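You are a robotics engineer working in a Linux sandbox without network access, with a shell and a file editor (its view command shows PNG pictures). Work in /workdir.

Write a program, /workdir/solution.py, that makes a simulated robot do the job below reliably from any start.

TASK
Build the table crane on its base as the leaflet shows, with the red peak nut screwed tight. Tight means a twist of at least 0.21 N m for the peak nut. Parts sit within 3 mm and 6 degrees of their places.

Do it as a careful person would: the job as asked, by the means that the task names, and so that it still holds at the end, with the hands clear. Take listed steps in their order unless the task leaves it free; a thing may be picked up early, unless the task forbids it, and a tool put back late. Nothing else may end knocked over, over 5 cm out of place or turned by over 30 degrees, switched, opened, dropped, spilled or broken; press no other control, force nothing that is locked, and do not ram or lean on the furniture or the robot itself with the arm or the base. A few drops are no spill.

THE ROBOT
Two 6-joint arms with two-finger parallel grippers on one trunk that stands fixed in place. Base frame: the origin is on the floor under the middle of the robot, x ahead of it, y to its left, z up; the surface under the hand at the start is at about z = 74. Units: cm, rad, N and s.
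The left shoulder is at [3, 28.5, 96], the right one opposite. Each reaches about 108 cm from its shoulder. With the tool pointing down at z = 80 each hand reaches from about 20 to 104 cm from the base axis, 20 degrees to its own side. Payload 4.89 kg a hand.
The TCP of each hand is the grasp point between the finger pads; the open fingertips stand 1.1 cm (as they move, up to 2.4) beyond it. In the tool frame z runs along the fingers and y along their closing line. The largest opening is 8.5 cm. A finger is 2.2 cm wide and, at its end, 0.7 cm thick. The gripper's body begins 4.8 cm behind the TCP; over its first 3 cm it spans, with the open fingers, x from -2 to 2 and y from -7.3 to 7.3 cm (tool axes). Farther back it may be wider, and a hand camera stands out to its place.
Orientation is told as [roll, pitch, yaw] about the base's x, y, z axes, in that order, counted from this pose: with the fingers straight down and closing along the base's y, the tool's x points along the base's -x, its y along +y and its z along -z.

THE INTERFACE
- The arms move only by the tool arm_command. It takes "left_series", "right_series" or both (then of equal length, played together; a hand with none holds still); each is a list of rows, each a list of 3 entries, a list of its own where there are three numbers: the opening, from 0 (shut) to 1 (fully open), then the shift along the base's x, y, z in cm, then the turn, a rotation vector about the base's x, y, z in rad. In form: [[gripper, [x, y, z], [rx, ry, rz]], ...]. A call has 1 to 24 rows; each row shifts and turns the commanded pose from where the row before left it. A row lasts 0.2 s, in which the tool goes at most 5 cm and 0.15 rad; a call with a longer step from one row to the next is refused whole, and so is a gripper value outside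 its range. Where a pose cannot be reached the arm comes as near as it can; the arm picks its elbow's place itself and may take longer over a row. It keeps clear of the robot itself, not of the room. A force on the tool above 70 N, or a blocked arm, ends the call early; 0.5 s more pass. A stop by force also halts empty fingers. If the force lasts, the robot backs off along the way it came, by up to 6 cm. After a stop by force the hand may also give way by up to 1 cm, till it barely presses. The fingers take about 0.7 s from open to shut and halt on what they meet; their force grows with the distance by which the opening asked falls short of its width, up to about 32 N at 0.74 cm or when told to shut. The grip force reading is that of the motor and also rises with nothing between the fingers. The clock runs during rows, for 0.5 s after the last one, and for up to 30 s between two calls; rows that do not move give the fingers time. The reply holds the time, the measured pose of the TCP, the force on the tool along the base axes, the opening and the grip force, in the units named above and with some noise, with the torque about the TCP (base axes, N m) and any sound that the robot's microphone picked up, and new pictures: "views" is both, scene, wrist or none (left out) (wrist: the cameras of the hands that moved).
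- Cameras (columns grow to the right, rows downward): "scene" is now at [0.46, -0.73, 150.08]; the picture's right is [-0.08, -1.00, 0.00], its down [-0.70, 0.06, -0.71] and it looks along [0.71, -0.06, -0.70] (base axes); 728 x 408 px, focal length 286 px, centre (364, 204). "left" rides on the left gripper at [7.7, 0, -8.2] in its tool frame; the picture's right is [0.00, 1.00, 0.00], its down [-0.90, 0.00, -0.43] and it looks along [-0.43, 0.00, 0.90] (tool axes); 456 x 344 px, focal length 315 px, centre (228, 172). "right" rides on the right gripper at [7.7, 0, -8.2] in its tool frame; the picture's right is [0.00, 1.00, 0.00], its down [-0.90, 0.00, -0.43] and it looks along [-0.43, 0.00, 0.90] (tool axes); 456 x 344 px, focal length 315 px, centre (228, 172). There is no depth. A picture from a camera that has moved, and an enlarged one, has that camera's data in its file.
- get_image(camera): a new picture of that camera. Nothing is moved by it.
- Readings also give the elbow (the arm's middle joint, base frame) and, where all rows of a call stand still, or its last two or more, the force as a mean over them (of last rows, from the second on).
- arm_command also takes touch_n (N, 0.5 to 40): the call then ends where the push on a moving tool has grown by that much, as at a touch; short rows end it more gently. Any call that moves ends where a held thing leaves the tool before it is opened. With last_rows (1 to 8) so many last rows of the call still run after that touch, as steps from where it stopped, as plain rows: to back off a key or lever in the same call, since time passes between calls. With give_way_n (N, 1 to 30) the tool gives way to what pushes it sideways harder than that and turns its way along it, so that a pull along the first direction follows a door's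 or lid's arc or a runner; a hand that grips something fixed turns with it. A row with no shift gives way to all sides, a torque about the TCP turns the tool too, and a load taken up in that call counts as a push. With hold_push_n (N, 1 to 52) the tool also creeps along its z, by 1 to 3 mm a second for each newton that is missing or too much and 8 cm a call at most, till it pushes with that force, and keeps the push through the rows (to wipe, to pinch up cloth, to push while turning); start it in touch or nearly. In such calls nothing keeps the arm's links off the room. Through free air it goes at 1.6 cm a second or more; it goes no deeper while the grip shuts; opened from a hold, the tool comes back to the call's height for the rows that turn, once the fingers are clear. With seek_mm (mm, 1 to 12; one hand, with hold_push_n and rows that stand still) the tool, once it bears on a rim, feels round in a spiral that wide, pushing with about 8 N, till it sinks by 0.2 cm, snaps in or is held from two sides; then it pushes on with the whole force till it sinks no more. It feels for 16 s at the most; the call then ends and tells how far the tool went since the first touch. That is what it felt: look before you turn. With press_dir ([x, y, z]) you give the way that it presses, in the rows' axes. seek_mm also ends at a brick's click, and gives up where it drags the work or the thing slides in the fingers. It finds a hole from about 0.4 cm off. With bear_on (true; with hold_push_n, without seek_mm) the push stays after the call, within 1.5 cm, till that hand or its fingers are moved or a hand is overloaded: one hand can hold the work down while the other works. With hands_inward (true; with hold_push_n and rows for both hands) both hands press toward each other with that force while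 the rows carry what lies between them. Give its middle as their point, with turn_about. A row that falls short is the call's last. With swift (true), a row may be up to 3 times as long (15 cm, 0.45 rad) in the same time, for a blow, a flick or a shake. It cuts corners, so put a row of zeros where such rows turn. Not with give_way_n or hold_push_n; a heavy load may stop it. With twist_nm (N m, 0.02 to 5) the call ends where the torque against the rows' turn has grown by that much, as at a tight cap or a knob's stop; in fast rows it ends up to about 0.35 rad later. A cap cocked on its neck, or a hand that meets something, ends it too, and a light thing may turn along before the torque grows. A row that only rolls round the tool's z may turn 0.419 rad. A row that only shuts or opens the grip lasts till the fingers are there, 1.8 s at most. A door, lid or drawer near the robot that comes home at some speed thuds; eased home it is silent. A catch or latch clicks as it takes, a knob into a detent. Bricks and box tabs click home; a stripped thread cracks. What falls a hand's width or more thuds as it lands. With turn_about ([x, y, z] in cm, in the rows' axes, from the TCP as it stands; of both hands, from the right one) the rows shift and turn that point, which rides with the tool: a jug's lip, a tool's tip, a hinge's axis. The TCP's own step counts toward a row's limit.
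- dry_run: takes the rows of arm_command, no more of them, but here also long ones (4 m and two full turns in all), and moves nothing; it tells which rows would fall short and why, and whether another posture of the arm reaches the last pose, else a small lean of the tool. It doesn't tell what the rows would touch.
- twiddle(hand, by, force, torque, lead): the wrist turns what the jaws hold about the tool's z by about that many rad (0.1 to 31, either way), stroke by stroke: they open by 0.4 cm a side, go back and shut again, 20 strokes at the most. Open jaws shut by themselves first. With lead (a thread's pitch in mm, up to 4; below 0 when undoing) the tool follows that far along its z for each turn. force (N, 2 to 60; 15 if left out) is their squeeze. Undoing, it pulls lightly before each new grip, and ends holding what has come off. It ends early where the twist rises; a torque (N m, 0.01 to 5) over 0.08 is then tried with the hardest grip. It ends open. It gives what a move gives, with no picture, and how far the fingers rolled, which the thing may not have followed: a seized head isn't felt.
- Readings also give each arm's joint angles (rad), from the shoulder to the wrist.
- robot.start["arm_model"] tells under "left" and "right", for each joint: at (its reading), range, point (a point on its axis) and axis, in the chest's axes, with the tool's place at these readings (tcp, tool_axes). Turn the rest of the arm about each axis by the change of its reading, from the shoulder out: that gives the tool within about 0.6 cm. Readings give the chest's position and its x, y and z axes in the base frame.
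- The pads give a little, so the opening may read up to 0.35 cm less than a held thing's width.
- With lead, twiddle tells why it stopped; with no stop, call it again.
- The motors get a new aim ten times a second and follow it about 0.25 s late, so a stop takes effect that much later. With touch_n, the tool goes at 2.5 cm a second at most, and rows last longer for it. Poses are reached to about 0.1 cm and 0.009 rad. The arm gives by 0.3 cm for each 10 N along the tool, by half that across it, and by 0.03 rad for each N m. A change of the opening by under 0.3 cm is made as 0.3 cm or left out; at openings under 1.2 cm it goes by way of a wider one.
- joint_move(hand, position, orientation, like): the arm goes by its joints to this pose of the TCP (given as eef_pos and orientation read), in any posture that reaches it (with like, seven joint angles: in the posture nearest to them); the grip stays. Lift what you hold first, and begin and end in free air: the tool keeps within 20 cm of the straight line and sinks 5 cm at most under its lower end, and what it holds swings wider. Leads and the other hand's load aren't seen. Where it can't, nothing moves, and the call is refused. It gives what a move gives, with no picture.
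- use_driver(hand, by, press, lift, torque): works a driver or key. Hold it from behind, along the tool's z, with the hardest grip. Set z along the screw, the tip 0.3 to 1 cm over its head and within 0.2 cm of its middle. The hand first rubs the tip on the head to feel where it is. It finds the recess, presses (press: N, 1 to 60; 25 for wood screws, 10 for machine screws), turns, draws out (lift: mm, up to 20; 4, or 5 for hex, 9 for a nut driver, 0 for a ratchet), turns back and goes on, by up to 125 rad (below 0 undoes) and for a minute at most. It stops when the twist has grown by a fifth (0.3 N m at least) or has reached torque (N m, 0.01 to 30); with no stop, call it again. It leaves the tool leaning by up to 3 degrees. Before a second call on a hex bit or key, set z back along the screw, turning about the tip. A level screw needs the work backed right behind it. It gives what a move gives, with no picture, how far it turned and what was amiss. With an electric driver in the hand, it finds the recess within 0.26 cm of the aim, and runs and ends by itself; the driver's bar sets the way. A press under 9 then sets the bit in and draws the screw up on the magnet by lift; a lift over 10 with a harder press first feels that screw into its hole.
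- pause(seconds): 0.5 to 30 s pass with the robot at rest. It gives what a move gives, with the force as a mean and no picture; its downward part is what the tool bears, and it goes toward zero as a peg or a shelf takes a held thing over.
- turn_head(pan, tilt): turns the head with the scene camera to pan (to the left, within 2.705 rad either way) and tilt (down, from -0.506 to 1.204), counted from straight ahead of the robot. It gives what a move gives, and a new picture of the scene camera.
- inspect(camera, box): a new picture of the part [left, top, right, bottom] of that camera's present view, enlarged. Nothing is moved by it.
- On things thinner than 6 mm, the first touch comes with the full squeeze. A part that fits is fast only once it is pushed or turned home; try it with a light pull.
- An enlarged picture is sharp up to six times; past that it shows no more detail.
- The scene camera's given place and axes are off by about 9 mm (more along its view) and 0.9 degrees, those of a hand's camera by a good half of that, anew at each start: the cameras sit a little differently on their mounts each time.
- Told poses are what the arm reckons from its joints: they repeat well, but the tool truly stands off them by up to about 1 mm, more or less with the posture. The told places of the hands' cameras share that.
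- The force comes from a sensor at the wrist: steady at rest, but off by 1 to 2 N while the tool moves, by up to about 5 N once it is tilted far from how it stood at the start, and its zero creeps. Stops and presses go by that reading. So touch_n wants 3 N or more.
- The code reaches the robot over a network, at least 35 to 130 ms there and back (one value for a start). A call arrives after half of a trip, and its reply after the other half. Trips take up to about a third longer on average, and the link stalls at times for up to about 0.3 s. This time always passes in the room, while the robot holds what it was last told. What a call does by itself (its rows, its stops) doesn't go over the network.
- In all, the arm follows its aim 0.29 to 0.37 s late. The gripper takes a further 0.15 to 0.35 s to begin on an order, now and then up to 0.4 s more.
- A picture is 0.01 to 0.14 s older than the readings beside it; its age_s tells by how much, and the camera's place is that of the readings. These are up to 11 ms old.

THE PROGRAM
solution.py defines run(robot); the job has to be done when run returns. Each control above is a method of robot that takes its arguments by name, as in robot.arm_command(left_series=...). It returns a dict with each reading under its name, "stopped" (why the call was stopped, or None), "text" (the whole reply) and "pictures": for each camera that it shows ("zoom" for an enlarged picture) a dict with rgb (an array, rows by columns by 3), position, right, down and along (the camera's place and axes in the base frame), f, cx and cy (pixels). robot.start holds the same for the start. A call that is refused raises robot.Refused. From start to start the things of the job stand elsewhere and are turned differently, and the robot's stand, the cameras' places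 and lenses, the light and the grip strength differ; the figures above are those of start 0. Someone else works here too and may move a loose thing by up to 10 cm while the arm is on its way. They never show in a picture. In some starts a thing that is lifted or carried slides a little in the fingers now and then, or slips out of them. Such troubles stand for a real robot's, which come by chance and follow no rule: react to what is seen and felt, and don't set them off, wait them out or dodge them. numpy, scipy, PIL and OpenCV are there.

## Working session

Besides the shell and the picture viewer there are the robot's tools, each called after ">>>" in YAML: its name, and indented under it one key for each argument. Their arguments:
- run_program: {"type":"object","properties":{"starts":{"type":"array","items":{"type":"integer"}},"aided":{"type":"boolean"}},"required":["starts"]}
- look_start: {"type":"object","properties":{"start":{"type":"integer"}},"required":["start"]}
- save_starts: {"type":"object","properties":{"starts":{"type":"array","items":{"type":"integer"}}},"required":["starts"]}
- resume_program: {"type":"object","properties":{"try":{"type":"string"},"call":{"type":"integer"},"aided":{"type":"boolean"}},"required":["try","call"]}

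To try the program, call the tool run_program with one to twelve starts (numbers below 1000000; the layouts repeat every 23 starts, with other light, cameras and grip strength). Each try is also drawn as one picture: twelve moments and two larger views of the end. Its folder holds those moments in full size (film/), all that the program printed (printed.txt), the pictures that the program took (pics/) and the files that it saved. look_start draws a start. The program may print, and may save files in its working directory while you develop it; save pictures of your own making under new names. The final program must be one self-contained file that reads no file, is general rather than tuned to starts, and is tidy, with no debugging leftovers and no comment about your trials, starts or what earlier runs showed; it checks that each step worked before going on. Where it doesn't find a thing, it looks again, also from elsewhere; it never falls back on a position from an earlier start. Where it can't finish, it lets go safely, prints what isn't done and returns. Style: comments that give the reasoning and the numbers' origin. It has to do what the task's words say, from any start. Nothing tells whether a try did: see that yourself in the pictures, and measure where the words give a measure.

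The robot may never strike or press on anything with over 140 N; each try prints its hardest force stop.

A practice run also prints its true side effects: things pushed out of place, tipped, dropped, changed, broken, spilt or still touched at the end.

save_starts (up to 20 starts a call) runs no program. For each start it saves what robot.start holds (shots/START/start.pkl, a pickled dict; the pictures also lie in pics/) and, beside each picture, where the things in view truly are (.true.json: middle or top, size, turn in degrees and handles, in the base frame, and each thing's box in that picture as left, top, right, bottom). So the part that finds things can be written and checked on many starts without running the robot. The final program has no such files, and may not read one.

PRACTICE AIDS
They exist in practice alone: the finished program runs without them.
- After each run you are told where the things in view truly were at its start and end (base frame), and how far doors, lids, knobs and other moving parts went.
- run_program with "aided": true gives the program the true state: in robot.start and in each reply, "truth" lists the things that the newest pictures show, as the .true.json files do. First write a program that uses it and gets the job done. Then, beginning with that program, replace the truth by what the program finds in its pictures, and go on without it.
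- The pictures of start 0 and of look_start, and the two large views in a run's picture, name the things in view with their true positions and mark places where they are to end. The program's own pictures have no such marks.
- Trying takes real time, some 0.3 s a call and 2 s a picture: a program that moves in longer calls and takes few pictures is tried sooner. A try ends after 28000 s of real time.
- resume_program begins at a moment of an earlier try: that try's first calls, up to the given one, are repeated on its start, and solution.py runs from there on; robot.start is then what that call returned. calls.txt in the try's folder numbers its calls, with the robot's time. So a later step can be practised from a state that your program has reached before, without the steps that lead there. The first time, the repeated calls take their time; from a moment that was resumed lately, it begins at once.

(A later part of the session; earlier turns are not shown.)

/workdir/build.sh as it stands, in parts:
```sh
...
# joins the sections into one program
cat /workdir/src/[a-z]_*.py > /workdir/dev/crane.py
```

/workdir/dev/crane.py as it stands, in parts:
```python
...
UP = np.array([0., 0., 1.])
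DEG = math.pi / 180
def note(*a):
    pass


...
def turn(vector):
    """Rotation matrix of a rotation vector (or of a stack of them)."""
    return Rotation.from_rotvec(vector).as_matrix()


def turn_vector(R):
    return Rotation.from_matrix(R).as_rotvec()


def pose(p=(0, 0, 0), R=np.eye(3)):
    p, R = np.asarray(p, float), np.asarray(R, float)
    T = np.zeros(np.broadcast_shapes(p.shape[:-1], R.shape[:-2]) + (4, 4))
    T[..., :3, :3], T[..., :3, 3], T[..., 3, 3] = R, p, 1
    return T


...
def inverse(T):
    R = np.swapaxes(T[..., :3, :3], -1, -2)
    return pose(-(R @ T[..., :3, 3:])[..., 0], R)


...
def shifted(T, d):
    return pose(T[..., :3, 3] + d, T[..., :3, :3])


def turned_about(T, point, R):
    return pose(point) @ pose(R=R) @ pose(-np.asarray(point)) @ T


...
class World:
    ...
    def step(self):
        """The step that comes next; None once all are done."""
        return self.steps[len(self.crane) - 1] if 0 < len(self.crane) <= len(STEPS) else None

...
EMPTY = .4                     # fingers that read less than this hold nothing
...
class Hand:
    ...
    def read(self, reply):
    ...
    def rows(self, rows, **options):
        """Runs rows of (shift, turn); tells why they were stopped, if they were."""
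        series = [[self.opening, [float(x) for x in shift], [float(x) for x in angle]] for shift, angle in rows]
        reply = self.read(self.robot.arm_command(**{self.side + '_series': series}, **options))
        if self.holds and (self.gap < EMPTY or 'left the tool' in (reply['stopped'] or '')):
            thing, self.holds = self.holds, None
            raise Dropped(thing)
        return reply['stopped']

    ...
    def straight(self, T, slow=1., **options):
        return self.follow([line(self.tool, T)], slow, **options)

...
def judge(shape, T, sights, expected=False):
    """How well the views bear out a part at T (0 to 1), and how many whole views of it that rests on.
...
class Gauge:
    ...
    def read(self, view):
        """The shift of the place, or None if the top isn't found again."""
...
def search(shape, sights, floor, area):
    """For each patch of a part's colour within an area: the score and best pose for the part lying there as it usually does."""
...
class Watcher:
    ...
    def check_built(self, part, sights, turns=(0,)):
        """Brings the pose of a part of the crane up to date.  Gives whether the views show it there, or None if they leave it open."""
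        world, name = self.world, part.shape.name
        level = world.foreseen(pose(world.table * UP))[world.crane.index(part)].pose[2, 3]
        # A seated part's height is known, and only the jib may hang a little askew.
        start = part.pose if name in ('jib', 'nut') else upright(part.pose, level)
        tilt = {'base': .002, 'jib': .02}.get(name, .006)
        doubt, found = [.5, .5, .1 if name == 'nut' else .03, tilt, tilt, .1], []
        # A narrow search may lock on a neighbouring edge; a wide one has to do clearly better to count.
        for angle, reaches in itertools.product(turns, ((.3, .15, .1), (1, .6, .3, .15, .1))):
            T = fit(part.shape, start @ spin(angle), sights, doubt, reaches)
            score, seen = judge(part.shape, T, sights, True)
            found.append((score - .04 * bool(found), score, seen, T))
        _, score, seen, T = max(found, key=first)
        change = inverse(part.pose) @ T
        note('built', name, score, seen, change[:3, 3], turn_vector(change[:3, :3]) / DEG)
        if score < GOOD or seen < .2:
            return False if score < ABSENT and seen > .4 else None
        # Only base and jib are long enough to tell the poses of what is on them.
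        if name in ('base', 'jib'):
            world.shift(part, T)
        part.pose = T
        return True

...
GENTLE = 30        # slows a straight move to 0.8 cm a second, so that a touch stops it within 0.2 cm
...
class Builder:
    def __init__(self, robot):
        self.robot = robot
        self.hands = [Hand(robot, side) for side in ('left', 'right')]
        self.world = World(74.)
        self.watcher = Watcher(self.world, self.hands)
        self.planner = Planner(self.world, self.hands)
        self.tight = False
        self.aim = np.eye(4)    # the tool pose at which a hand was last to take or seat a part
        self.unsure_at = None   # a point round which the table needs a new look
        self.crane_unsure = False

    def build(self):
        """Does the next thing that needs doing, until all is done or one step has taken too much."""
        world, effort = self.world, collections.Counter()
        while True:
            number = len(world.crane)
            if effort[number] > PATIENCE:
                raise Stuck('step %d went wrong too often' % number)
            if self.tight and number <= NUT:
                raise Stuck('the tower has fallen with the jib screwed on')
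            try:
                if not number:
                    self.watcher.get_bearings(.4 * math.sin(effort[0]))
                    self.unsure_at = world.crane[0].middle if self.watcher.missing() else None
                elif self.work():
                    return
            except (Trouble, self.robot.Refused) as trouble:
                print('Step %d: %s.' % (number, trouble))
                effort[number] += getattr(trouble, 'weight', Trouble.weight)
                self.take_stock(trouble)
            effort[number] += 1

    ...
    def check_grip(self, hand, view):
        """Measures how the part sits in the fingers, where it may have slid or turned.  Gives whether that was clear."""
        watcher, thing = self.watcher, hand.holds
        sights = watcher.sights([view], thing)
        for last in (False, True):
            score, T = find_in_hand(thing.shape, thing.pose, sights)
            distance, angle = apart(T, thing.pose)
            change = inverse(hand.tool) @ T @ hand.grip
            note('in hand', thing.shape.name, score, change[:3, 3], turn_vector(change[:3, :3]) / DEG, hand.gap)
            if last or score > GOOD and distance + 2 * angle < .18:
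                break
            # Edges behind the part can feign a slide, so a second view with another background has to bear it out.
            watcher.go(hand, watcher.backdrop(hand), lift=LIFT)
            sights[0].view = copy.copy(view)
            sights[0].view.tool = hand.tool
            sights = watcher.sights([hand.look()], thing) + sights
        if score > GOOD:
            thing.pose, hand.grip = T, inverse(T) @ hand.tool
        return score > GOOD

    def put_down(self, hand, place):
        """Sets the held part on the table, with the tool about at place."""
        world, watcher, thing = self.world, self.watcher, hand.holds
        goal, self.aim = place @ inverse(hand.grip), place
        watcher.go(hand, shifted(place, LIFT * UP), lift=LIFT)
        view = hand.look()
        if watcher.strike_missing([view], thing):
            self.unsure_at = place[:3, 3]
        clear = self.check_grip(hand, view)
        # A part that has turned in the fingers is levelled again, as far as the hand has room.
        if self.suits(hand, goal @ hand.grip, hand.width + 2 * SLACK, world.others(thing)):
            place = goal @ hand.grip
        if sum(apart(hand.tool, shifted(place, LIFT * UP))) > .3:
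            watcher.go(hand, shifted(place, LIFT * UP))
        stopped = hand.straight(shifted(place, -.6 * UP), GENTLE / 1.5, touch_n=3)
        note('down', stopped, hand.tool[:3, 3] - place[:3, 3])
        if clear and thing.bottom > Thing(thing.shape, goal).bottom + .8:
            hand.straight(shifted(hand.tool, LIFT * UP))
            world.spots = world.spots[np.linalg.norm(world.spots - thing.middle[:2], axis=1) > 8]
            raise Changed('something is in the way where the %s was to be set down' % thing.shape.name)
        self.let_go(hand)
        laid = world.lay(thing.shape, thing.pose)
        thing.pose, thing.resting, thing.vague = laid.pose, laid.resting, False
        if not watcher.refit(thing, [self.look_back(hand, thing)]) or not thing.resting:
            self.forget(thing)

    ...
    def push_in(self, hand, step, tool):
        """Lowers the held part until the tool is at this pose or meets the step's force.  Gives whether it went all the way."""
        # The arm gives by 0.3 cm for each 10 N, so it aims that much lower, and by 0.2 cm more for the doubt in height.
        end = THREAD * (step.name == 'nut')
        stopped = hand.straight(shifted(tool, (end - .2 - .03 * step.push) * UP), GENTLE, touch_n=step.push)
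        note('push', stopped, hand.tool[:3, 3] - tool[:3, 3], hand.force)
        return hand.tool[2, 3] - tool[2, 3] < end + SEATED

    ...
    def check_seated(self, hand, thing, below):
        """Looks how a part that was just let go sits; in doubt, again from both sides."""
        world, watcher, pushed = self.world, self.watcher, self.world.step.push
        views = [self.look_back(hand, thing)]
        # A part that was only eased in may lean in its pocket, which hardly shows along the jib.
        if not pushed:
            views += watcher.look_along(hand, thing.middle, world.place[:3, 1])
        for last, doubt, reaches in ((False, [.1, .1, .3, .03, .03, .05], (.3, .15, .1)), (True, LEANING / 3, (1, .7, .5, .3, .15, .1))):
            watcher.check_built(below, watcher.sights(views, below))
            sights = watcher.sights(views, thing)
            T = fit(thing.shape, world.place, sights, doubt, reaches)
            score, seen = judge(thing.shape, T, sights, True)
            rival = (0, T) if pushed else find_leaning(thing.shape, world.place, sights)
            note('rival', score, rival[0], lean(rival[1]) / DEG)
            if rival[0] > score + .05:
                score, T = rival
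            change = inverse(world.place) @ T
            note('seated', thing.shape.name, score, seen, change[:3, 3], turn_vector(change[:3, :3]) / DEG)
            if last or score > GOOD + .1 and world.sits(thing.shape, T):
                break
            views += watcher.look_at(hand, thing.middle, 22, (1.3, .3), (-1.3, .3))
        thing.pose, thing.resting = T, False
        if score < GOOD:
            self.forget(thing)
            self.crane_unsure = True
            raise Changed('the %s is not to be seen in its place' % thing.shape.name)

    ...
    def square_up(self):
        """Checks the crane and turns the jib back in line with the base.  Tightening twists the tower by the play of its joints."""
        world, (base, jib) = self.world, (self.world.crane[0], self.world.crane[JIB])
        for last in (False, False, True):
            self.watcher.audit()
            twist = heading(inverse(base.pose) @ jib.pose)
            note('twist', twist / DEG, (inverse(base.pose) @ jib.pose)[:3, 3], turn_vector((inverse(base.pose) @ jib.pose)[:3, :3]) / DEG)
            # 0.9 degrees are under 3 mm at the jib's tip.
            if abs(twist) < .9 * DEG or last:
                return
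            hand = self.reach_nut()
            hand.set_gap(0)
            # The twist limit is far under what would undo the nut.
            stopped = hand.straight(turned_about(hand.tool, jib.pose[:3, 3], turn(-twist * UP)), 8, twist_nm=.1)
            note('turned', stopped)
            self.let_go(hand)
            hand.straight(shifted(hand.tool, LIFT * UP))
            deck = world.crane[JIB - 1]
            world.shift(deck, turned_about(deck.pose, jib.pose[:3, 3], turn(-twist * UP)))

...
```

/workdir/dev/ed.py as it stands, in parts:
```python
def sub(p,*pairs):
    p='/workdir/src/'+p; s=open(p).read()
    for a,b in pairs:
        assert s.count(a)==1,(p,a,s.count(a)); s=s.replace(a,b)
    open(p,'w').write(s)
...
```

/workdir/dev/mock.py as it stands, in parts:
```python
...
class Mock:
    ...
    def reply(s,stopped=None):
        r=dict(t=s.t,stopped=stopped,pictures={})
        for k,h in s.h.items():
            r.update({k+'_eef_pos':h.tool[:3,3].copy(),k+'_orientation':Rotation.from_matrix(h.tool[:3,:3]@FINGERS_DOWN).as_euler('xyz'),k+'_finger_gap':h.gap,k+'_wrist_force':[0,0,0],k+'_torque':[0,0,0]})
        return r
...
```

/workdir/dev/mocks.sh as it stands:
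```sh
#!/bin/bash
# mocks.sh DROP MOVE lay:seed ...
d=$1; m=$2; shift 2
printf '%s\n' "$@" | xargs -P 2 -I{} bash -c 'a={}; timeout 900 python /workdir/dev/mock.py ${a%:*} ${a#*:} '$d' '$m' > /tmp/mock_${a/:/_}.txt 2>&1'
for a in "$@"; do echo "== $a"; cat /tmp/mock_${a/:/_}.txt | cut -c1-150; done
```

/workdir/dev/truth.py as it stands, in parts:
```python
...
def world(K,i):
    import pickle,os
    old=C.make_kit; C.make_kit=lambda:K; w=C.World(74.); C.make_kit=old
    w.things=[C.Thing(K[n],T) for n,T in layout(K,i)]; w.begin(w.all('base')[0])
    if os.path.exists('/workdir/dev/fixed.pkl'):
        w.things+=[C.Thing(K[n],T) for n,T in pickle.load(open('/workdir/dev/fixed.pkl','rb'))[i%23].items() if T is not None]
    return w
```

```bash
cd /workdir && ls; d=$(ls -d */020_start9 2>/dev/null || ls -d */*020*9); echo $d; awk '$1>=370' $d/notes.txt | cut -c1-150 | head -70
```

```text
build.sh
dev
pics
runs
shots
solution.py
src
src_017
start0
tr.py
x.sh
runs/020_start9
371   947 1845 gauge 0.83 0.76 [0.01 -0.01 0.00]
371   947 1845 ease 0.45 None [-0.06 0.02 0.42] [0.80 0.10 -1.10]
373   950 1854 gauge 0.83 0.76 [-0.01 0.04 0.01]
373   950 1854 ease 0.15 None [0.03 0.02 0.20] [0.60 -0.30 -0.90]
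378   957 1866 built jib 0.70 0.68 [-0.01 -0.02 -0.02] [1.04 0.38 0.08]
378   957 1866 rival 0.83 0.82 0.94
378   957 1866 seated counterweight 0.83 1.40 [0.01 -0.02 0.01] [0.47 0.20 -0.80]
378   957 1867 move left counterweight True 1.14 30.00 30.00 
380   964 1875 refit counterweight 0.85 [0.03 0.02]
381   967 1878 at pick None [-0.01 -0.04 0.02]
382   969 1880 gap 2.81 2.80
385   977 1896 built jib 0.83 0.19 [0.03 -0.02 0.00] [0.14 -0.20 -0.11]
385   977 1897 in hand counterweight 0.90 [0.17 0.12 -0.29] [0.05 0.02 0.00] 2.81
387   980 1902 in hand counterweight 0.90 [0.15 0.12 -0.26] [0.05 -0.07 0.01] 2.81
389   982 1908 built jib 0.75 0.29 [0.02 -0.01 0.01] [-0.02 0.13 0.01]
389   982 1909 in hand counterweight 0.89 [-0.02 -0.04 0.11] [-0.19 -9.17 -0.10] 2.81
391   985 1916 in hand counterweight 0.81 [-0.01 -0.00 0.02] [-0.00 -0.09 0.06] 2.81
392   988 1921 above [0.02 0.03 1.49]
394   991 1932 gauge 0.72 0.75 [0.05 -0.00 -0.42]
394   991 1932 ease 0.45 None [-0.02 -0.06 0.50] [0.80 -2.90 -0.90]
398   997 1951 built jib 0.78 0.18 [0.08 -0.01 0.00] [-0.03 -0.04 0.89]
398   997 1951 in hand counterweight 0.89 [-0.01 -0.00 0.01] [-0.01 0.06 0.02] 2.81
400   999 1955 built jib 0.71 0.29 [0.07 -0.01 0.01] [-0.05 -0.19 1.01]
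400   999 1956 in hand counterweight 0.77 [-0.01 -0.00 0.01] [-0.03 -0.02 0.06] 2.81
401  1001 1959 above [0.02 -0.03 1.56]
403  1003 1968 gauge 0.70 0.72 [-0.07 0.01 -0.02]
403  1003 1968 ease 0.45 stopped in row 8 (left hand): the force on the t [0.00 -0.02 0.92] [0.70 -2.10 -1.20]
407  1010 1984 built jib 0.83 0.17 [0.10 -0.02 0.01] [0.17 0.26 0.03]
407  1010 1984 in hand counterweight 0.89 [-0.00 -0.00 0.00] [-0.02 0.07 0.03] 2.81
409  1012 1989 built jib 0.83 0.17 [0.10 -0.02 0.01] [0.29 0.05 0.04]
409  1012 1989 in hand counterweight 0.86 [0.00 0.00 -0.00] [0.03 -0.12 -0.01] 2.81
410  1013 1992 above [0.02 0.08 1.45]
412  1016 2003 gauge 0.77 0.72 [0.18 0.05 0.00]
412  1016 2003 ease 0.45 None [0.00 -0.01 0.44] [0.30 -0.50 -2.10]
414  1019 2016 gauge 0.77 0.74 [0.12 0.01 -0.06]
414  1019 2016 ease 0.15 None [0.03 -0.04 0.21] [0.60 -2.00 -0.70]
420  1028 2039 built jib 0.77 0.68 [0.05 -0.04 -0.01] [-0.62 0.13 0.21]
420  1028 2039 rival 0.84 0.73 7.90
420  1028 2039 seated counterweight 0.84 1.47 [0.03 -0.01 -0.01] [-0.02 -0.32 -0.37]
424  1036 2050 built base 0.72 0.55 [-0.00 0.02 -0.00] [-0.01 0.01 -0.96]
424  1036 2050 built slab 0.90 1.72 [-0.06 0.06 0.01] [-0.06 0.07 0.48]
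424  1036 2050 built slab 0.84 0.99 [-0.06 -0.14 -0.01] [-0.09 0.02 0.52]
424  1036 2050 built mast 0.91 0.57 [0.08 -0.07 -0.00] [0.01 -0.07 -0.03]
424  1036 2050 built mast 0.75 0.61 [0.06 0.09 -0.00] [0.04 0.00 -0.82]
424  1036 2050 built mast 0.76 0.58 [0.26 -0.14 0.00] [0.18 0.07 5.38]
424  1036 2050 built deck 0.66 0.79 [0.02 -0.06 0.03] [0.43 0.08 1.48]
424  1036 2051 built jib 0.72 1.11 [-0.00 0.04 -0.00] [0.99 -0.49 0.80]
424  1036 2051 built nut 0.80 2.00 [0.01 0.01 0.02] [-0.09 0.02 -0.69]
424  1036 2051 built winch 0.65 1.46 [0.06 0.00 0.07] [-0.37 0.34 2.73]
424  1036 2051 built cab 0.87 1.41 [0.23 -0.01 -0.00] [0.07 -0.04 1.22]
424  1036 2051 built hook 0.87 0.30 [-0.03 0.05 -0.01] [0.20 0.27 -0.88]
424  1036 2051 built counterweight 0.88 1.05 [-0.02 -0.05 0.09] [-0.31 0.37 1.46]
424  1036 2051 built counterweight 0.87 1.28 [-0.02 -0.06 0.08] [-0.98 0.47 0.60]
424  1036 2051 twist 1.70 [-0.05 -0.08 20.05] [0.03 -0.20 1.70]
426  1039 2056 built jib 0.81 0.57 [-0.01 -0.00 0.02] [0.34 0.42 -0.14]
427  1042 2060 at pick None [-0.00 -0.05 0.09]
429  1045 2071 turned None
435  1054 2085 built base 0.70 0.58 [0.02 -0.05 0.00] [-0.02 -0.00 0.08]
435  1054 2086 built slab 0.89 1.71 [-0.02 0.01 -0.01] [0.09 0.03 -0.02]
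435  1054 2086 built slab 0.84 1.02 [-0.02 0.00 -0.00] [0.01 0.01 0.10]
435  1054 2086 built mast 0.90 0.53 [-0.01 -0.00 -0.00] [0.04 0.02 0.86]
435  1054 2086 built mast 0.72 0.68 [-0.00 0.01 -0.00] [0.07 0.03 -1.76]
435  1054 2086 built mast 0.71 0.61 [-0.01 0.01 -0.00] [0.00 -0.02 1.80]
435  1054 2086 built deck 0.70 0.77 [0.01 0.03 -0.01] [0.03 -0.07 -0.45]
435  1054 2086 built jib 0.73 1.16 [-0.03 0.01 -0.01] [-0.73 -0.43 0.42]
435  1054 2086 built nut 0.80 2.00 [-0.02 -0.04 -0.04] [-0.03 0.08 -0.05]
435  1054 2087 built winch 0.65 1.48 [-0.01 0.01 -0.00] [0.42 0.01 0.52]
435  1054 2087 built cab 0.87 1.42 [-0.01 0.00 -0.00] [0.02 -0.12 1.14]
435  1054 2087 built hook 0.84 0.33 [0.03 0.01 -0.01] [0.44 0.03 0.20]
435  1054 2087 built counterweight 0.87 1.05 [0.01 0.03 -0.00] [0.40 0.01 0.20]
```

```bash
cd /workdir && cat dev/t8.py | head -40; (time (python dev/t8.py 0 1 2 3 4 5 6 7 8 9 10 11 > /tmp/t8a.txt 2>&1 & python dev/t8.py 12 13 14 15 16 17 18 19 > /tmp/t8b.txt 2>&1; wait)) 2>&1 | tail -3; cut -c1-220 /tmp/t8a.txt /tmp/t8b.txt | tail -60
```

```text
"""offline run of the planner"""
from vt import *
class FR: start=pickle.load(open('/workdir/shots/0/start.pkl','rb'))
H=[Hand(FR,h) for h in('left','right')]
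def sim(w,tag,verbose=False):
    P=Planner(w,H); w.spots=grid(np.arange(62,92,2.),np.arange(-44,45,2.)); o=[]; t0=time.time(); n=0; worst=0
    while len(w.crane)<16 and n<40:
        n+=1; t1=time.time()
        try: m=P.next_move()
        except Trouble as e: o.append('FAIL '+str(e)); break
        worst=max(worst,time.time()-t1); t=m.thing; nm=t.shape.name; arm=m.hand.arm
        rise=STEPS[len(w.crane)-1].depth+1 if m.final else LIFT
        if find_way(w,arm,m.hand.rest,shifted(m.pick,LIFT*UP),m.grip.open,w.things) is None: o.append('NOWAY-to-'+nm)
        if nm!='base' and not True: o.append('NOWAY-carry-'+nm)
        old=t.middle; t.pose=m.place@inverse(m.grip.tool)
        if find_way(w,arm,shifted(m.place,LIFT*UP),m.hand.rest,m.grip.open,w.things) is None: o.append('NOWAY-from-'+nm)
        roll=abs(np.arcsin(m.pick[2,1]))/DEG
        d='%s%s'%(m.hand.side[0].upper(),nm[:4])+('(%.1f p%.0f t%.0f%s)'%(m.cost,m.grip.pitch/DEG,tilts(m.pick)/DEG,' r%.0f'%roll if roll>2 else '') if m.cost>1.2 or verbose else '')
        if m.final: w.crane.append(t); o.append(d)
        else: o.append('*'+d+'%s>%s'%(old[:2].round().astype(int),t.middle[:2].round().astype(int)))
    print(tag,'n=%d %.0fs max %.0f:'%(n,time.time()-t0,worst),*o,flush=True)
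if __name__=='__main__':
    for i in map(int,sys.argv[1:]): sim(truth.world(K,i),i)
real	5m42.200s
user	9m2.511s
sys	0m14.086s
0 n=17 25s max 8: Lslab Lslab Lslab Lslab Lmast Rmast Rmast Rdeck Rjib(1.4 p40 t40) *Rnut(4.7 p100 t0)[ 81 -24]>[ 72 -28] *Rnut(1.8 p40 t60)[ 72 -28]>[ 72 -28] Rnut Rwinc Rcab Lhook(2.2 p30 t50) Lcoun Lcoun
1 n=18 34s max 10: Rslab Rslab Rslab Lslab *Rhook(1.5 p80 t0)[ 87 -23]>[64 14] Rmast Rmast Rmast Rdeck Rjib(1.6 p20 t21 r5) *Rnut(1.9 p40 t60)[ 77 -30]>[ 72 -30] Rnut Lwinc Rcab Lhook(1.5 p40 t40) Lcoun *Lcoun[89  6]>[66
2 n=19 28s max 6: Rslab Rslab Lslab Lslab Rmast Rmast Rmast Rdeck *Rjib[93 -6]>[62 36] Ljib *Rnut(1.9 p40 t60)[ 66 -36]>[ 66 -36] Rnut Rwinc Rcab *Rhook(1.5 p80 t0)[ 92 -39]>[ 74 -44] Rhook(1.4 p40 t40) Lcoun *Lcoun[100 
3 n=18 34s max 7: *Rbase[83 -4]>[81 -4] Rslab Lslab Rslab Lslab Rmast Rmast Rmast Rdeck Ljib(2.1 p40 t40 r4) *Rnut(1.8 p40 t60)[ 66 -37]>[ 66 -36] Rnut Lwinc Rcab Lhook(1.4 p40 t40) Lcoun *Lcoun(1.5 p30 t30)[83 13]>[66 1
4 n=17 23s max 5: Rslab Lslab Lslab Lslab *Rjib(1.6 p40 t40)[95  2]>[68 40] Lmast Lmast Rmast Rdeck Ljib *Rnut(2.6 p60 t40)[ 85 -39]>[ 74 -42] Rnut Rwinc Rcab Rhook(1.5 p40 t40) Rcoun Rcoun
5 n=18 26s max 7: Lslab Lslab Rslab Lslab Rmast Rmast Rmast Rdeck Ljib *Lnut(4.8 p100 t0)[81  1]>[78 16] *Lnut(1.8 p40 t60)[78 16]>[78 16] Lnut Lwinc Rcab *Rhook(1.4 p80 t0)[ 85 -19]>[ 68 -28] Rhook(1.4 p40 t40) Lcoun Lc
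6 n=18 32s max 9: Lslab Lslab Lslab Lslab Lmast Rmast Rmast Rdeck Ljib *Rnut(5.0 p100 t0)[86  3]>[ 62 -14] *Rnut(1.8 p40 t60)[ 62 -14]>[ 62 -14] Rnut Lwinc Rcab *Rhook(1.7 p100 t20)[ 75 -13]>[ 68 -22] Rhook(1.4 p40 t40) 
7 n=16 21s max 6: Rslab Lslab Rslab Lslab Rmast Rmast Rmast Rdeck Rjib *Lnut(1.9 p40 t60)[ 68 -20]>[ 66 -26] Rnut Lwinc Rcab Lhook(1.4 p40 t40) Lcoun Lcoun(1.3 p30 t30)
8 n=18 26s max 6: Rslab Lslab Lslab Lslab Rmast Rmast Rmast Ldeck Ljib *Rnut(4.9 p100 t0)[ 90 -13]>[ 66 -12] *Lnut(1.8 p40 t60)[ 66 -12]>[ 66 -12] Lnut Lwinc Rcab *Rhook(1.8 p90 t10)[ 95 -29]>[ 74 -34] Lhook(1.6 p40 t40)
9 n=18 27s max 8: Lslab Rslab Lslab Rslab Rmast Rmast Rmast Rdeck *Ljib(1.4 p40 t40)[96  2]>[86 44] Ljib *Rnut(2.6 p60 t40)[ 99 -19]>[ 74 -38] Rnut Lwinc Lcab *Rhook(1.5 p80 t0)[ 73 -14]>[ 68 -20] Lhook(1.4 p40 t40) Lcou
10 n=21 38s max 7: *Lbase[89  6]>[83 10] Rslab(1.6 p30 t30) Lslab Lslab Lslab *Rcoun[73 10]>[66 22] Lmast Lmast Rmast Rdeck Rjib(2.7 p30 t31 r9) *Rnut(4.8 p110 t10)[ 92 -12]>[ 74 -12] *Rnut(1.8 p40 t60)[ 74 -12]>[ 74 -12
11 n=17 26s max 8: Lslab Lslab Rslab Rslab Rmast Rmast Rmast Rdeck Rjib *Rnut(4.7 p100 t0)[ 69 -40]>[ 66 -22] *Rnut(1.8 p40 t60)[ 66 -22]>[ 66 -22] Rnut Lwinc Rcab Rhook(1.6 p40 t40) Rcoun Rcoun
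12 n=18 25s max 7: Rslab Lslab Rslab Lslab Lmast Rmast Rmast Rdeck Ljib *Rnut(4.7 p100 t0)[ 81 -35]>[ 74 -34] *Rnut(1.8 p40 t60)[ 74 -34]>[ 74 -34] Rnut Lwinc Rcab *Rhook(1.4 p80 t0)[65  0]>[ 64 -16] Rhook(1.4 p40 t40) L
13 n=17 23s max 6: Lslab Lslab Lslab Lslab Rmast Rmast Rmast Rdeck *Ljib[94  7]>[62 44] Ljib *Rnut(2.0 p40 t60)[ 91 -38]>[ 76 -42] Rnut Rwinc(1.5 p30 t30) Rcab Rhook(1.6 p40 t40) Lcoun Lcoun
14 n=17 26s max 6: Lslab Lslab Lslab Lslab Rmast Rmast Rmast Ldeck Ljib(2.7 p50 t50 r3) *Rnut(2.6 p60 t40)[ 68 -31]>[ 62 -30] Lnut Lwinc *Rcab[ 98 -17]>[ 74 -12] Lcab Lhook(1.5 p40 t40) Lcoun Lcoun(1.3 p10 t10)
15 n=18 32s max 9: Lslab Lslab Lslab Lslab *Rnut(5.0 p90 t10)[ 84 -11]>[ 70 -40] Rmast Lmast Rmast Rdeck *Ljib[94  3]>[90 44] Ljib *Rnut(2.3 p40 t60)[ 70 -40]>[ 64 -28] Lnut Lwinc Rcab Lhook(1.4 p40 t40) Lcoun Lcoun(1.4 
16 n=17 29s max 7: Lslab Lslab Lslab Lslab Rmast Rmast Rmast Ldeck Rjib *Rnut(2.2 p60 t40)[ 68 -26]>[ 68 -26] Rnut Rwinc Rcab *Rhook(2.0 p110 t30)[ 81 -21]>[ 68 -22] Lhook(1.5 p40 t40) Lcoun Rcoun(3.3 p40 t40 r4)
17 n=16 29s max 8: Lslab Lslab Lslab Lslab(1.4 p0 t5 r5) Rmast Rmast Rmast Rdeck Rjib *Rnut(2.5 p60 t40)[ 76 -27]>[ 72 -34] Rnut Lwinc(2.4 p30 t30) Rcab Rhook(1.5 p40 t40) Lcoun Lcoun(1.5 p20 t20)
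18 n=18 32s max 6: Rslab Lslab Lslab Lslab *Lcoun(1.2 p40 t40)[100  -2]>[78 16] *Rhook(6.8 p90 t18 r15)[ 99 -15]>[66 30] Rmast Rmast Rmast Rdeck Rjib *Rnut(2.2 p60 t40)[ 70 -35]>[ 70 -34] Rnut Rwinc(2.5 p50 t50) Rcab Lho
19 n=17 22s max 7: Lslab Lslab Lslab Lslab Rmast Rmast Rmast Rdeck Rjib *Rnut(4.8 p110 t10)[ 88 -22]>[ 72 -28] *Rnut(1.8 p40 t60)[ 72 -28]>[ 72 -28] Rnut Lwinc Lcab Rhook(1.5 p40 t40) Rcoun Lcoun
```

```bash
cd /workdir && grep -c -E "FAIL|NOWAY" /tmp/t8a.txt /tmp/t8b.txt; cat /tmp/t8a.txt /tmp/t8b.txt | sed -E 's/^([0-9]+) .*hook(\([^)]*\))? ([^h]*)$/\1 \3/' ; (time dev/mocks.sh 0 0 1:1 14:2) 2>&1 | tail -30
```

```text
/tmp/t8a.txt:0
/tmp/t8b.txt:0
0 Lcoun Lcoun
1 Lcoun *Lcoun[89  6]>[66  6] Rcoun
2 Lcoun *Lcoun[100  16]>[68 24] Rcoun
3 Lcoun *Lcoun(1.5 p30 t30)[83 13]>[66 12] Rcoun
4 Rcoun Rcoun
5 Lcoun Lcoun
6 Rcoun Lcoun
7 Lcoun Lcoun(1.3 p30 t30)
8 Lcoun Lcoun
9 Lcoun Lcoun(1.4 p30 t30)
10 Rcoun Lcoun
11 Rcoun Rcoun
12 Lcoun Rcoun
13 Lcoun Lcoun
14 Lcoun Lcoun(1.3 p10 t10)
15 Lcoun Lcoun(1.4 p30 t30)
16 Lcoun Rcoun(3.3 p40 t40 r4)
17 Lcoun Lcoun(1.5 p20 t20)
18 Rcoun Rcoun
19 Rcoun Lcoun
== 1:1
313 681s The crane is built and its nut is tight.
calls 314 t 685.4500000000177 cpu 112 real 111 MB 390
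MOCK 1 1 built 15 rolled 37.5
== 14:2
164 284s Step 9: the jib is not to be seen in its place.
340 729s The crane is built and its nut is tight.
calls 341 t 732.9500000000169 cpu 134 real 134 MB 387
MOCK 14 2 built 15 rolled 37.5

real	2m15.990s
user	4m8.589s
sys	0m1.273s
```

```bash
cd /workdir && grep -n "note(" src/*.py | cut -c1-170; grep -n "\.force" src/*.py dev/snap.py dev/mock.py | cut -c1-120; cat dev/rec.py; cat dev/digest.py
```

```text
src/a_head.py:26:def note(*a):
src/h_search.py:162:        note('gauge', self.clarity, clarity, (apply(T, [self.point]) - apply(self.start, [self.point]))[0] @ np.c_[self.outward, np.cross(UP, self.out
src/i_watch.py:199:            note('calibrated', hand.side, x, scores)
src/i_watch.py:215:            note('refit', shape.name, found[-1][0], apart(T, thing.pose))
src/i_watch.py:238:        note('built', name, score, seen, change[:3, 3], turn_vector(change[:3, :3]) / DEG)
src/i_watch.py:297:                    note('gone', thing.shape.name, thing.middle, score, seen)
src/i_watch.py:327:            note('found', name, best[0], world.things[-1].middle, lean(best[1]) / DEG, world.things[-1].resting)
src/i_watch.py:377:        note('guess', shape.name, score, thing.middle, lean(T) / DEG, thing.resting)
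src/i_watch.py:390:        note('tracked', shape.name, score, thing.middle, lean(T) / DEG, thing.resting)
src/j_build.py:80:        note('move', move.hand.side, move.thing.shape.name, move.final, move.cost, move.grip.pitch / DEG, tilts(move.pick) / DEG, 'pinch' * (move.place 
src/j_build.py:105:        note('gap', hand.gap, grip.width)
src/j_build.py:142:        note('at pick', stopped, hand.tool[:3, 3] - tool[:3, 3])
src/j_build.py:169:            note('in hand', thing.shape.name, score, change[:3, 3], turn_vector(change[:3, :3]) / DEG, hand.gap)
src/j_build.py:196:        note('down', stopped, hand.tool[:3, 3] - place[:3, 3])
src/j_build.py:252:            note('above', hand.tool[:3, 3] - tool[:3, 3])
src/j_build.py:272:        note('push', stopped, hand.tool[:3, 3] - tool[:3, 3], hand.force)
src/j_build.py:286:            note('ease', height, stopped, hand.tool[:3, 3] - tool[:3, 3], hand.force)
src/j_build.py:294:                note('spiral', stopped, hand.tool[:3, 3] - tool[:3, 3])
src/j_build.py:316:            note('rival', score, rival[0], lean(rival[1]) / DEG)
src/j_build.py:320:            note('seated', thing.shape.name, score, seen, change[:3, 3], turn_vector(change[:3, :3]) / DEG)
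src/j_build.py:367:            note('twiddle', reply['stopped'], reply['fingers rolled'], height, reply[hand.side + '_torque'], hand.tool[:3, 3] - nut.pose[:3, 3])
src/j_build.py:385:            note('twist', twist / DEG, (inverse(base.pose) @ jib.pose)[:3, 3], turn_vector((inverse(base.pose) @ jib.pose)[:3, :3]) / DEG)
src/j_build.py:393:            note('turned', stopped)
src/e_hand.py:59:        self.force = np.array(reply[self.side + '_wrist_force'])
src/j_build.py:272:        note('push', stopped, hand.tool[:3, 3] - tool[:3, 3], hand.force)
src/j_build.py:286:            note('ease', height, stopped, hand.tool[:3, 3] - tool[:3, 3], hand.force)
"""Development only: records every call and reply."""
import pickle,time,numpy as np
class Rec:
    def __init__(s,robot,start=None,n=0):
        s._r=robot; s.start=start or robot.start; s.Refused=robot.Refused; s.f=open('rec.pkl','wb'); s.n=n; s.tag=''; s.last=robot.start; s.t=0
        pickle.dump(('start',{},dict(s.start),''),s.f)
        for _ in range(n): pickle.dump(('skip',{},{},''),s.f)
    def note(s,*a): pickle.dump(('note',a,None,s.tag),s.f); s.f.flush()
    def __getattr__(s,name):
        fn=getattr(s._r,name)
        def call(**k):
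            s.n+=1
            try: r=fn(**k)
            except s.Refused as e: pickle.dump((name,k,{'refused':str(e)},s.tag),s.f); raise
            s.last=r; s.t=r.get('t',s.t)
            pickle.dump((name,k,dict(r),s.tag),s.f); s.f.flush()
            return r
        return call
def load(run):
    import glob
    f=open(sorted(glob.glob(f"/workdir/runs/{run.rstrip(chr(47))}*"))[0]+'/rec.pkl','rb'); out=[]
    while True:
        try: out.append(pickle.load(f))
        except EOFError: return out
"""Development only: the unusual lines of a run's notes."""
import sys,glob,re
for d in sorted(sum((glob.glob('/workdir/runs/%s*'%a) for a in sys.argv[1:]),[])):
    print('==',d.split('/')[-1]); tries=0; cur=''
    for l in open(d+'/notes.txt'):
        w=l.split(); k=w[3]; f=[float(x) for x in re.findall(r'-?\d+\.\d+',l)]; show=False
        if k=='move': tries=0; cur=w[5]; show='pinch' in l or w[5]=='base'
        elif k=='above': tries+=1; show=tries>1
        elif k in('!!','gone','guess','tracked','CRASH'): show=True
        elif k=='seated': show=f[0]<.68 or max(map(abs,f[2:5]))>.15 or (max(map(abs,f[5:7]))>2)
        elif k=='in': show=f[0]<.6 or max(map(abs,f[1:4]))>.12 or max(map(abs,f[4:7]))>2
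        elif k=='refit': show=f[0]<.7 or f[1]>.45
        elif k=='gauge': show=f[1]<.8*f[0] or abs(f[4])>.15 and cur!='hook' or max(abs(f[2]),abs(f[3]))>.15
        elif k=='ease': show='None' not in l
        elif k=='at': show='None' not in l
        elif k=='gap': show=abs(f[0]-f[1])>.1
        elif k=='push': show=f[2]>(.85 if cur=='nut' else .12)
        elif k=='built': show=0<f[0]<.55 and f[1]>.2 or f[0]>.5 and f[1]>.2 and max(map(abs,f[2:5]))>.25
        elif k=='found': show=f[0]<.7
        elif k=='spiral': show=True
        if show: print(cur.ljust(6)[:6],l.rstrip()[:150])
```

```bash
cd /workdir && python - <<'EOF'
import sys; sys.path.insert(0,'dev')
from ed import *
sub('a_head.py',("""def note(*a):
    pass
""","""def note(*a):
    pass


def delta(A, B):
    return (inverse(A) @ B)[:3, 3], turn_vector((inverse(A) @ B)[:3, :3]) / DEG
"""))
sub('e_hand.py',("""        self.force = np.array(reply[self.side + '_wrist_force'])
""",""),
("""        if self.holds and (self.gap < EMPTY""","""        reply['stopped'] and note('stop', reply['stopped'][16:], reply[self.side + '_wrist_force'])
        if self.holds and (self.gap < EMPTY"""))
sub('i_watch.py',("""        change = inverse(part.pose) @ T
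        note('built', name, score, seen, change[:3, 3], turn_vector(change[:3, :3]) / DEG)
""","""        note('built', name, score, seen, *delta(part.pose, T))
"""))
sub('j_build.py',("""            change = inverse(hand.tool) @ T @ hand.grip
            note('in hand', thing.shape.name, score, change[:3, 3], turn_vector(change[:3, :3]) / DEG, hand.gap)
""","""            note('in hand', thing.shape.name, score, *delta(hand.tool, T @ hand.grip), hand.gap)
"""),
("""        stopped = hand.straight(shifted(place, -.6 * UP), GENTLE / 1.5, touch_n=3)
        note('down', stopped, ""","""        hand.straight(shifted(place, -.6 * UP), GENTLE / 1.5, touch_n=3)
        note('down', """),
("""        stopped = hand.straight(shifted(tool, (end - .2 - .03 * step.push) * UP), GENTLE, touch_n=step.push)
        note('push', stopped, hand.tool[:3, 3] - tool[:3, 3], hand.force)
""","""        hand.straight(shifted(tool, (end - .2 - .03 * step.push) * UP), GENTLE, touch_n=step.push)
        note('push', hand.tool[:3, 3] - tool[:3, 3])
"""),
("hand.tool[:3, 3] - tool[:3, 3], hand.force)","hand.tool[:3, 3] - tool[:3, 3])"),
("""            score, seen = judge(thing.shape, T, sights, True)
            rival""","""            score = judge(thing.shape, T, sights, True)[0]
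            rival"""),
("""            change = inverse(world.place) @ T
            note('seated', thing.shape.name, score, seen, change[:3, 3], turn_vector(change[:3, :3]) / DEG)
""","""            note('seated', thing.shape.name, score, judge(thing.shape, T, sights, True)[1], *delta(world.place, T))
"""),
("""            stopped = hand.straight(turned_about(hand.tool, jib.pose[:3, 3], turn(-twist * UP)), 8, twist_nm=.1)
            note('turned', stopped)
""","""            hand.straight(turned_about(hand.tool, jib.pose[:3, 3], turn(-twist * UP)), 8, twist_nm=.1)
"""),
("""            except (Trouble, self.robot.Refused) as trouble:
                print('Step %d: %s.' % (number, trouble))
""","""            except self.mishaps as trouble:
                isinstance(trouble, Trouble) or note('CRASH', *__import__('traceback').format_exc().splitlines()[-9:])
                print('Step %d: %s.' % (number, trouble))
"""),
("""            except (Trouble, self.robot.Refused) as trouble:
                print('Drawing back""","""            except self.mishaps as trouble:
                print('Drawing back"""),
("""        self.robot = robot
        self.hands""","""        self.robot = robot
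        # The last two come from a search that is left with nothing to choose from; a new look is the cure for that, too.
        self.mishaps = (Trouble, robot.Refused, ValueError, cv2.error)
        self.hands"""))
EOF
cat > dev/strip.py <<'EOF'
"""Development only: writes the final program, without the notes."""
import re,ast,sys
s=open('/workdir/dev/crane.py').read()
s=re.sub(r'def note\(.*?\n\n\ndef delta\(.*?\n\n\n','',s,1,re.S)
s=''.join(l for l in s.splitlines(True) if not re.search(r'\bnote\(',l))
s=s.rstrip('\n')+'\n'
tree=ast.parse(s)
# unused locals, functions and constants
names=[n.id for n in ast.walk(tree) if isinstance(n,ast.Name) and isinstance(n.ctx,ast.Load)]+[n.attr for n in ast.walk(tree) if isinstance(n,ast.Attribute) and isinstance(n.ctx,ast.Load)]
for f in ast.walk(tree):
    if isinstance(f,(ast.FunctionDef,ast.ClassDef)) and f.name not in names and f.name not in('run','__init__'): print('unused def',f.name)
    if isinstance(f,ast.Attribute) and isinstance(f.ctx,ast.Store) and f.attr not in names: print('unused attr',f.attr)
    if isinstance(f,ast.FunctionDef):
        used={n.id for n in ast.walk(f) if isinstance(n,ast.Name) and isinstance(n.ctx,ast.Load)}
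        for n in ast.walk(f):
            if isinstance(n,ast.Name) and isinstance(n.ctx,ast.Store) and n.id not in used and n.id!='_': print('unused local',f.name,n.id)
            if isinstance(n,ast.arg) and n.arg not in used and n.arg!='self': print('unused arg',f.name,n.arg)
for n in tree.body:
    if isinstance(n,ast.Assign):
        for t in ast.walk(n.targets[0]):
            if isinstance(t,ast.Name) and t.id not in names: print('unused const',t.id)
open(sys.argv[1],'w').write(s); print(len(s.splitlines()),'lines; longest',max(map(len,s.splitlines())),'; over 130:',sum(len(l)>130 for l in s.splitlines()))
EOF
sed -i "s/elif k=='push': show=f\[2\]/elif k=='push': show=f[2]/" dev/digest.py
./build.sh; python dev/strip.py /tmp/final.py; grep -n "Refused" dev/mock.py | head
```

```text
2620 lines; longest 148 ; over 130: 27
7:    class Refused(Exception): pass/workdir/dev/strip.py:4: DeprecationWarning: 'count' is passed as positional argument
  s=re.sub(r'def note\(.*?\n\n\ndef delta\(.*?\n\n\n','',s,1,re.S)
```

```bash
cd /workdir && sed -i "s/'',s,1,re.S)/'',s,count=1,flags=re.S)/" dev/strip.py; tail -qn1 runs/020_*/printed.txt; grep -h "^calls" runs/020_*/printed.txt; free -m; cat /sys/fs/cgroup/memory.max 2>/dev/null; df -h /workdir | tail -1; du -sh runs; cat solution.py; ls -la --time-style=full-iso runs/020_*/notes.txt
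```

```text
calls 363 t 866.1 cpu 102 real 1822 MB 386
calls 447 t 1065.4 cpu 128 real 2103 MB 580
calls 358 t 880.7 cpu 107 real 1838 MB 385
calls 343 t 860.9 cpu 96 real 1723 MB 381
calls 321 t 829.1 cpu 87 real 1708 MB 382
calls 436 t 1058.8 cpu 141 real 2092 MB 497
calls 363 t 866.1 cpu 102 real 1822 MB 386
calls 447 t 1065.4 cpu 128 real 2103 MB 580
calls 358 t 880.7 cpu 107 real 1838 MB 385
calls 343 t 860.9 cpu 96 real 1723 MB 381
calls 321 t 829.1 cpu 87 real 1708 MB 382
calls 436 t 1058.8 cpu 141 real 2092 MB 497
               total        used        free      shared  buff/cache   available
Mem:            3984         353        3347          13         511        3630
Swap:              0           0           0
/dev/vda        252G  4.5G   77G   6% /
2.8G	runs
import sys; sys.path.insert(0,'/workdir/dev')
import harness
def run(robot): harness.run(robot,limit=1800)
-rw-r--r-- 1 agent agent 19511 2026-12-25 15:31:28.647620579 +0000 runs/020_start12/notes.txt
-rw-r--r-- 1 agent agent 19499 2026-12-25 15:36:09.739630853 +0000 runs/020_start14/notes.txt
-rw-r--r-- 1 agent agent 19336 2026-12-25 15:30:56.819619416 +0000 runs/020_start15/notes.txt
-rw-r--r-- 1 agent agent 18839 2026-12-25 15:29:02.863615251 +0000 runs/020_start16/notes.txt
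-rw-r--r-- 1 agent agent 17483 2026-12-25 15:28:45.643614622 +0000 runs/020_start7/notes.txt
-rw-r--r-- 1 agent agent 22831 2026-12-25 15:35:11.515628725 +0000 runs/020_start9/notes.txt
```

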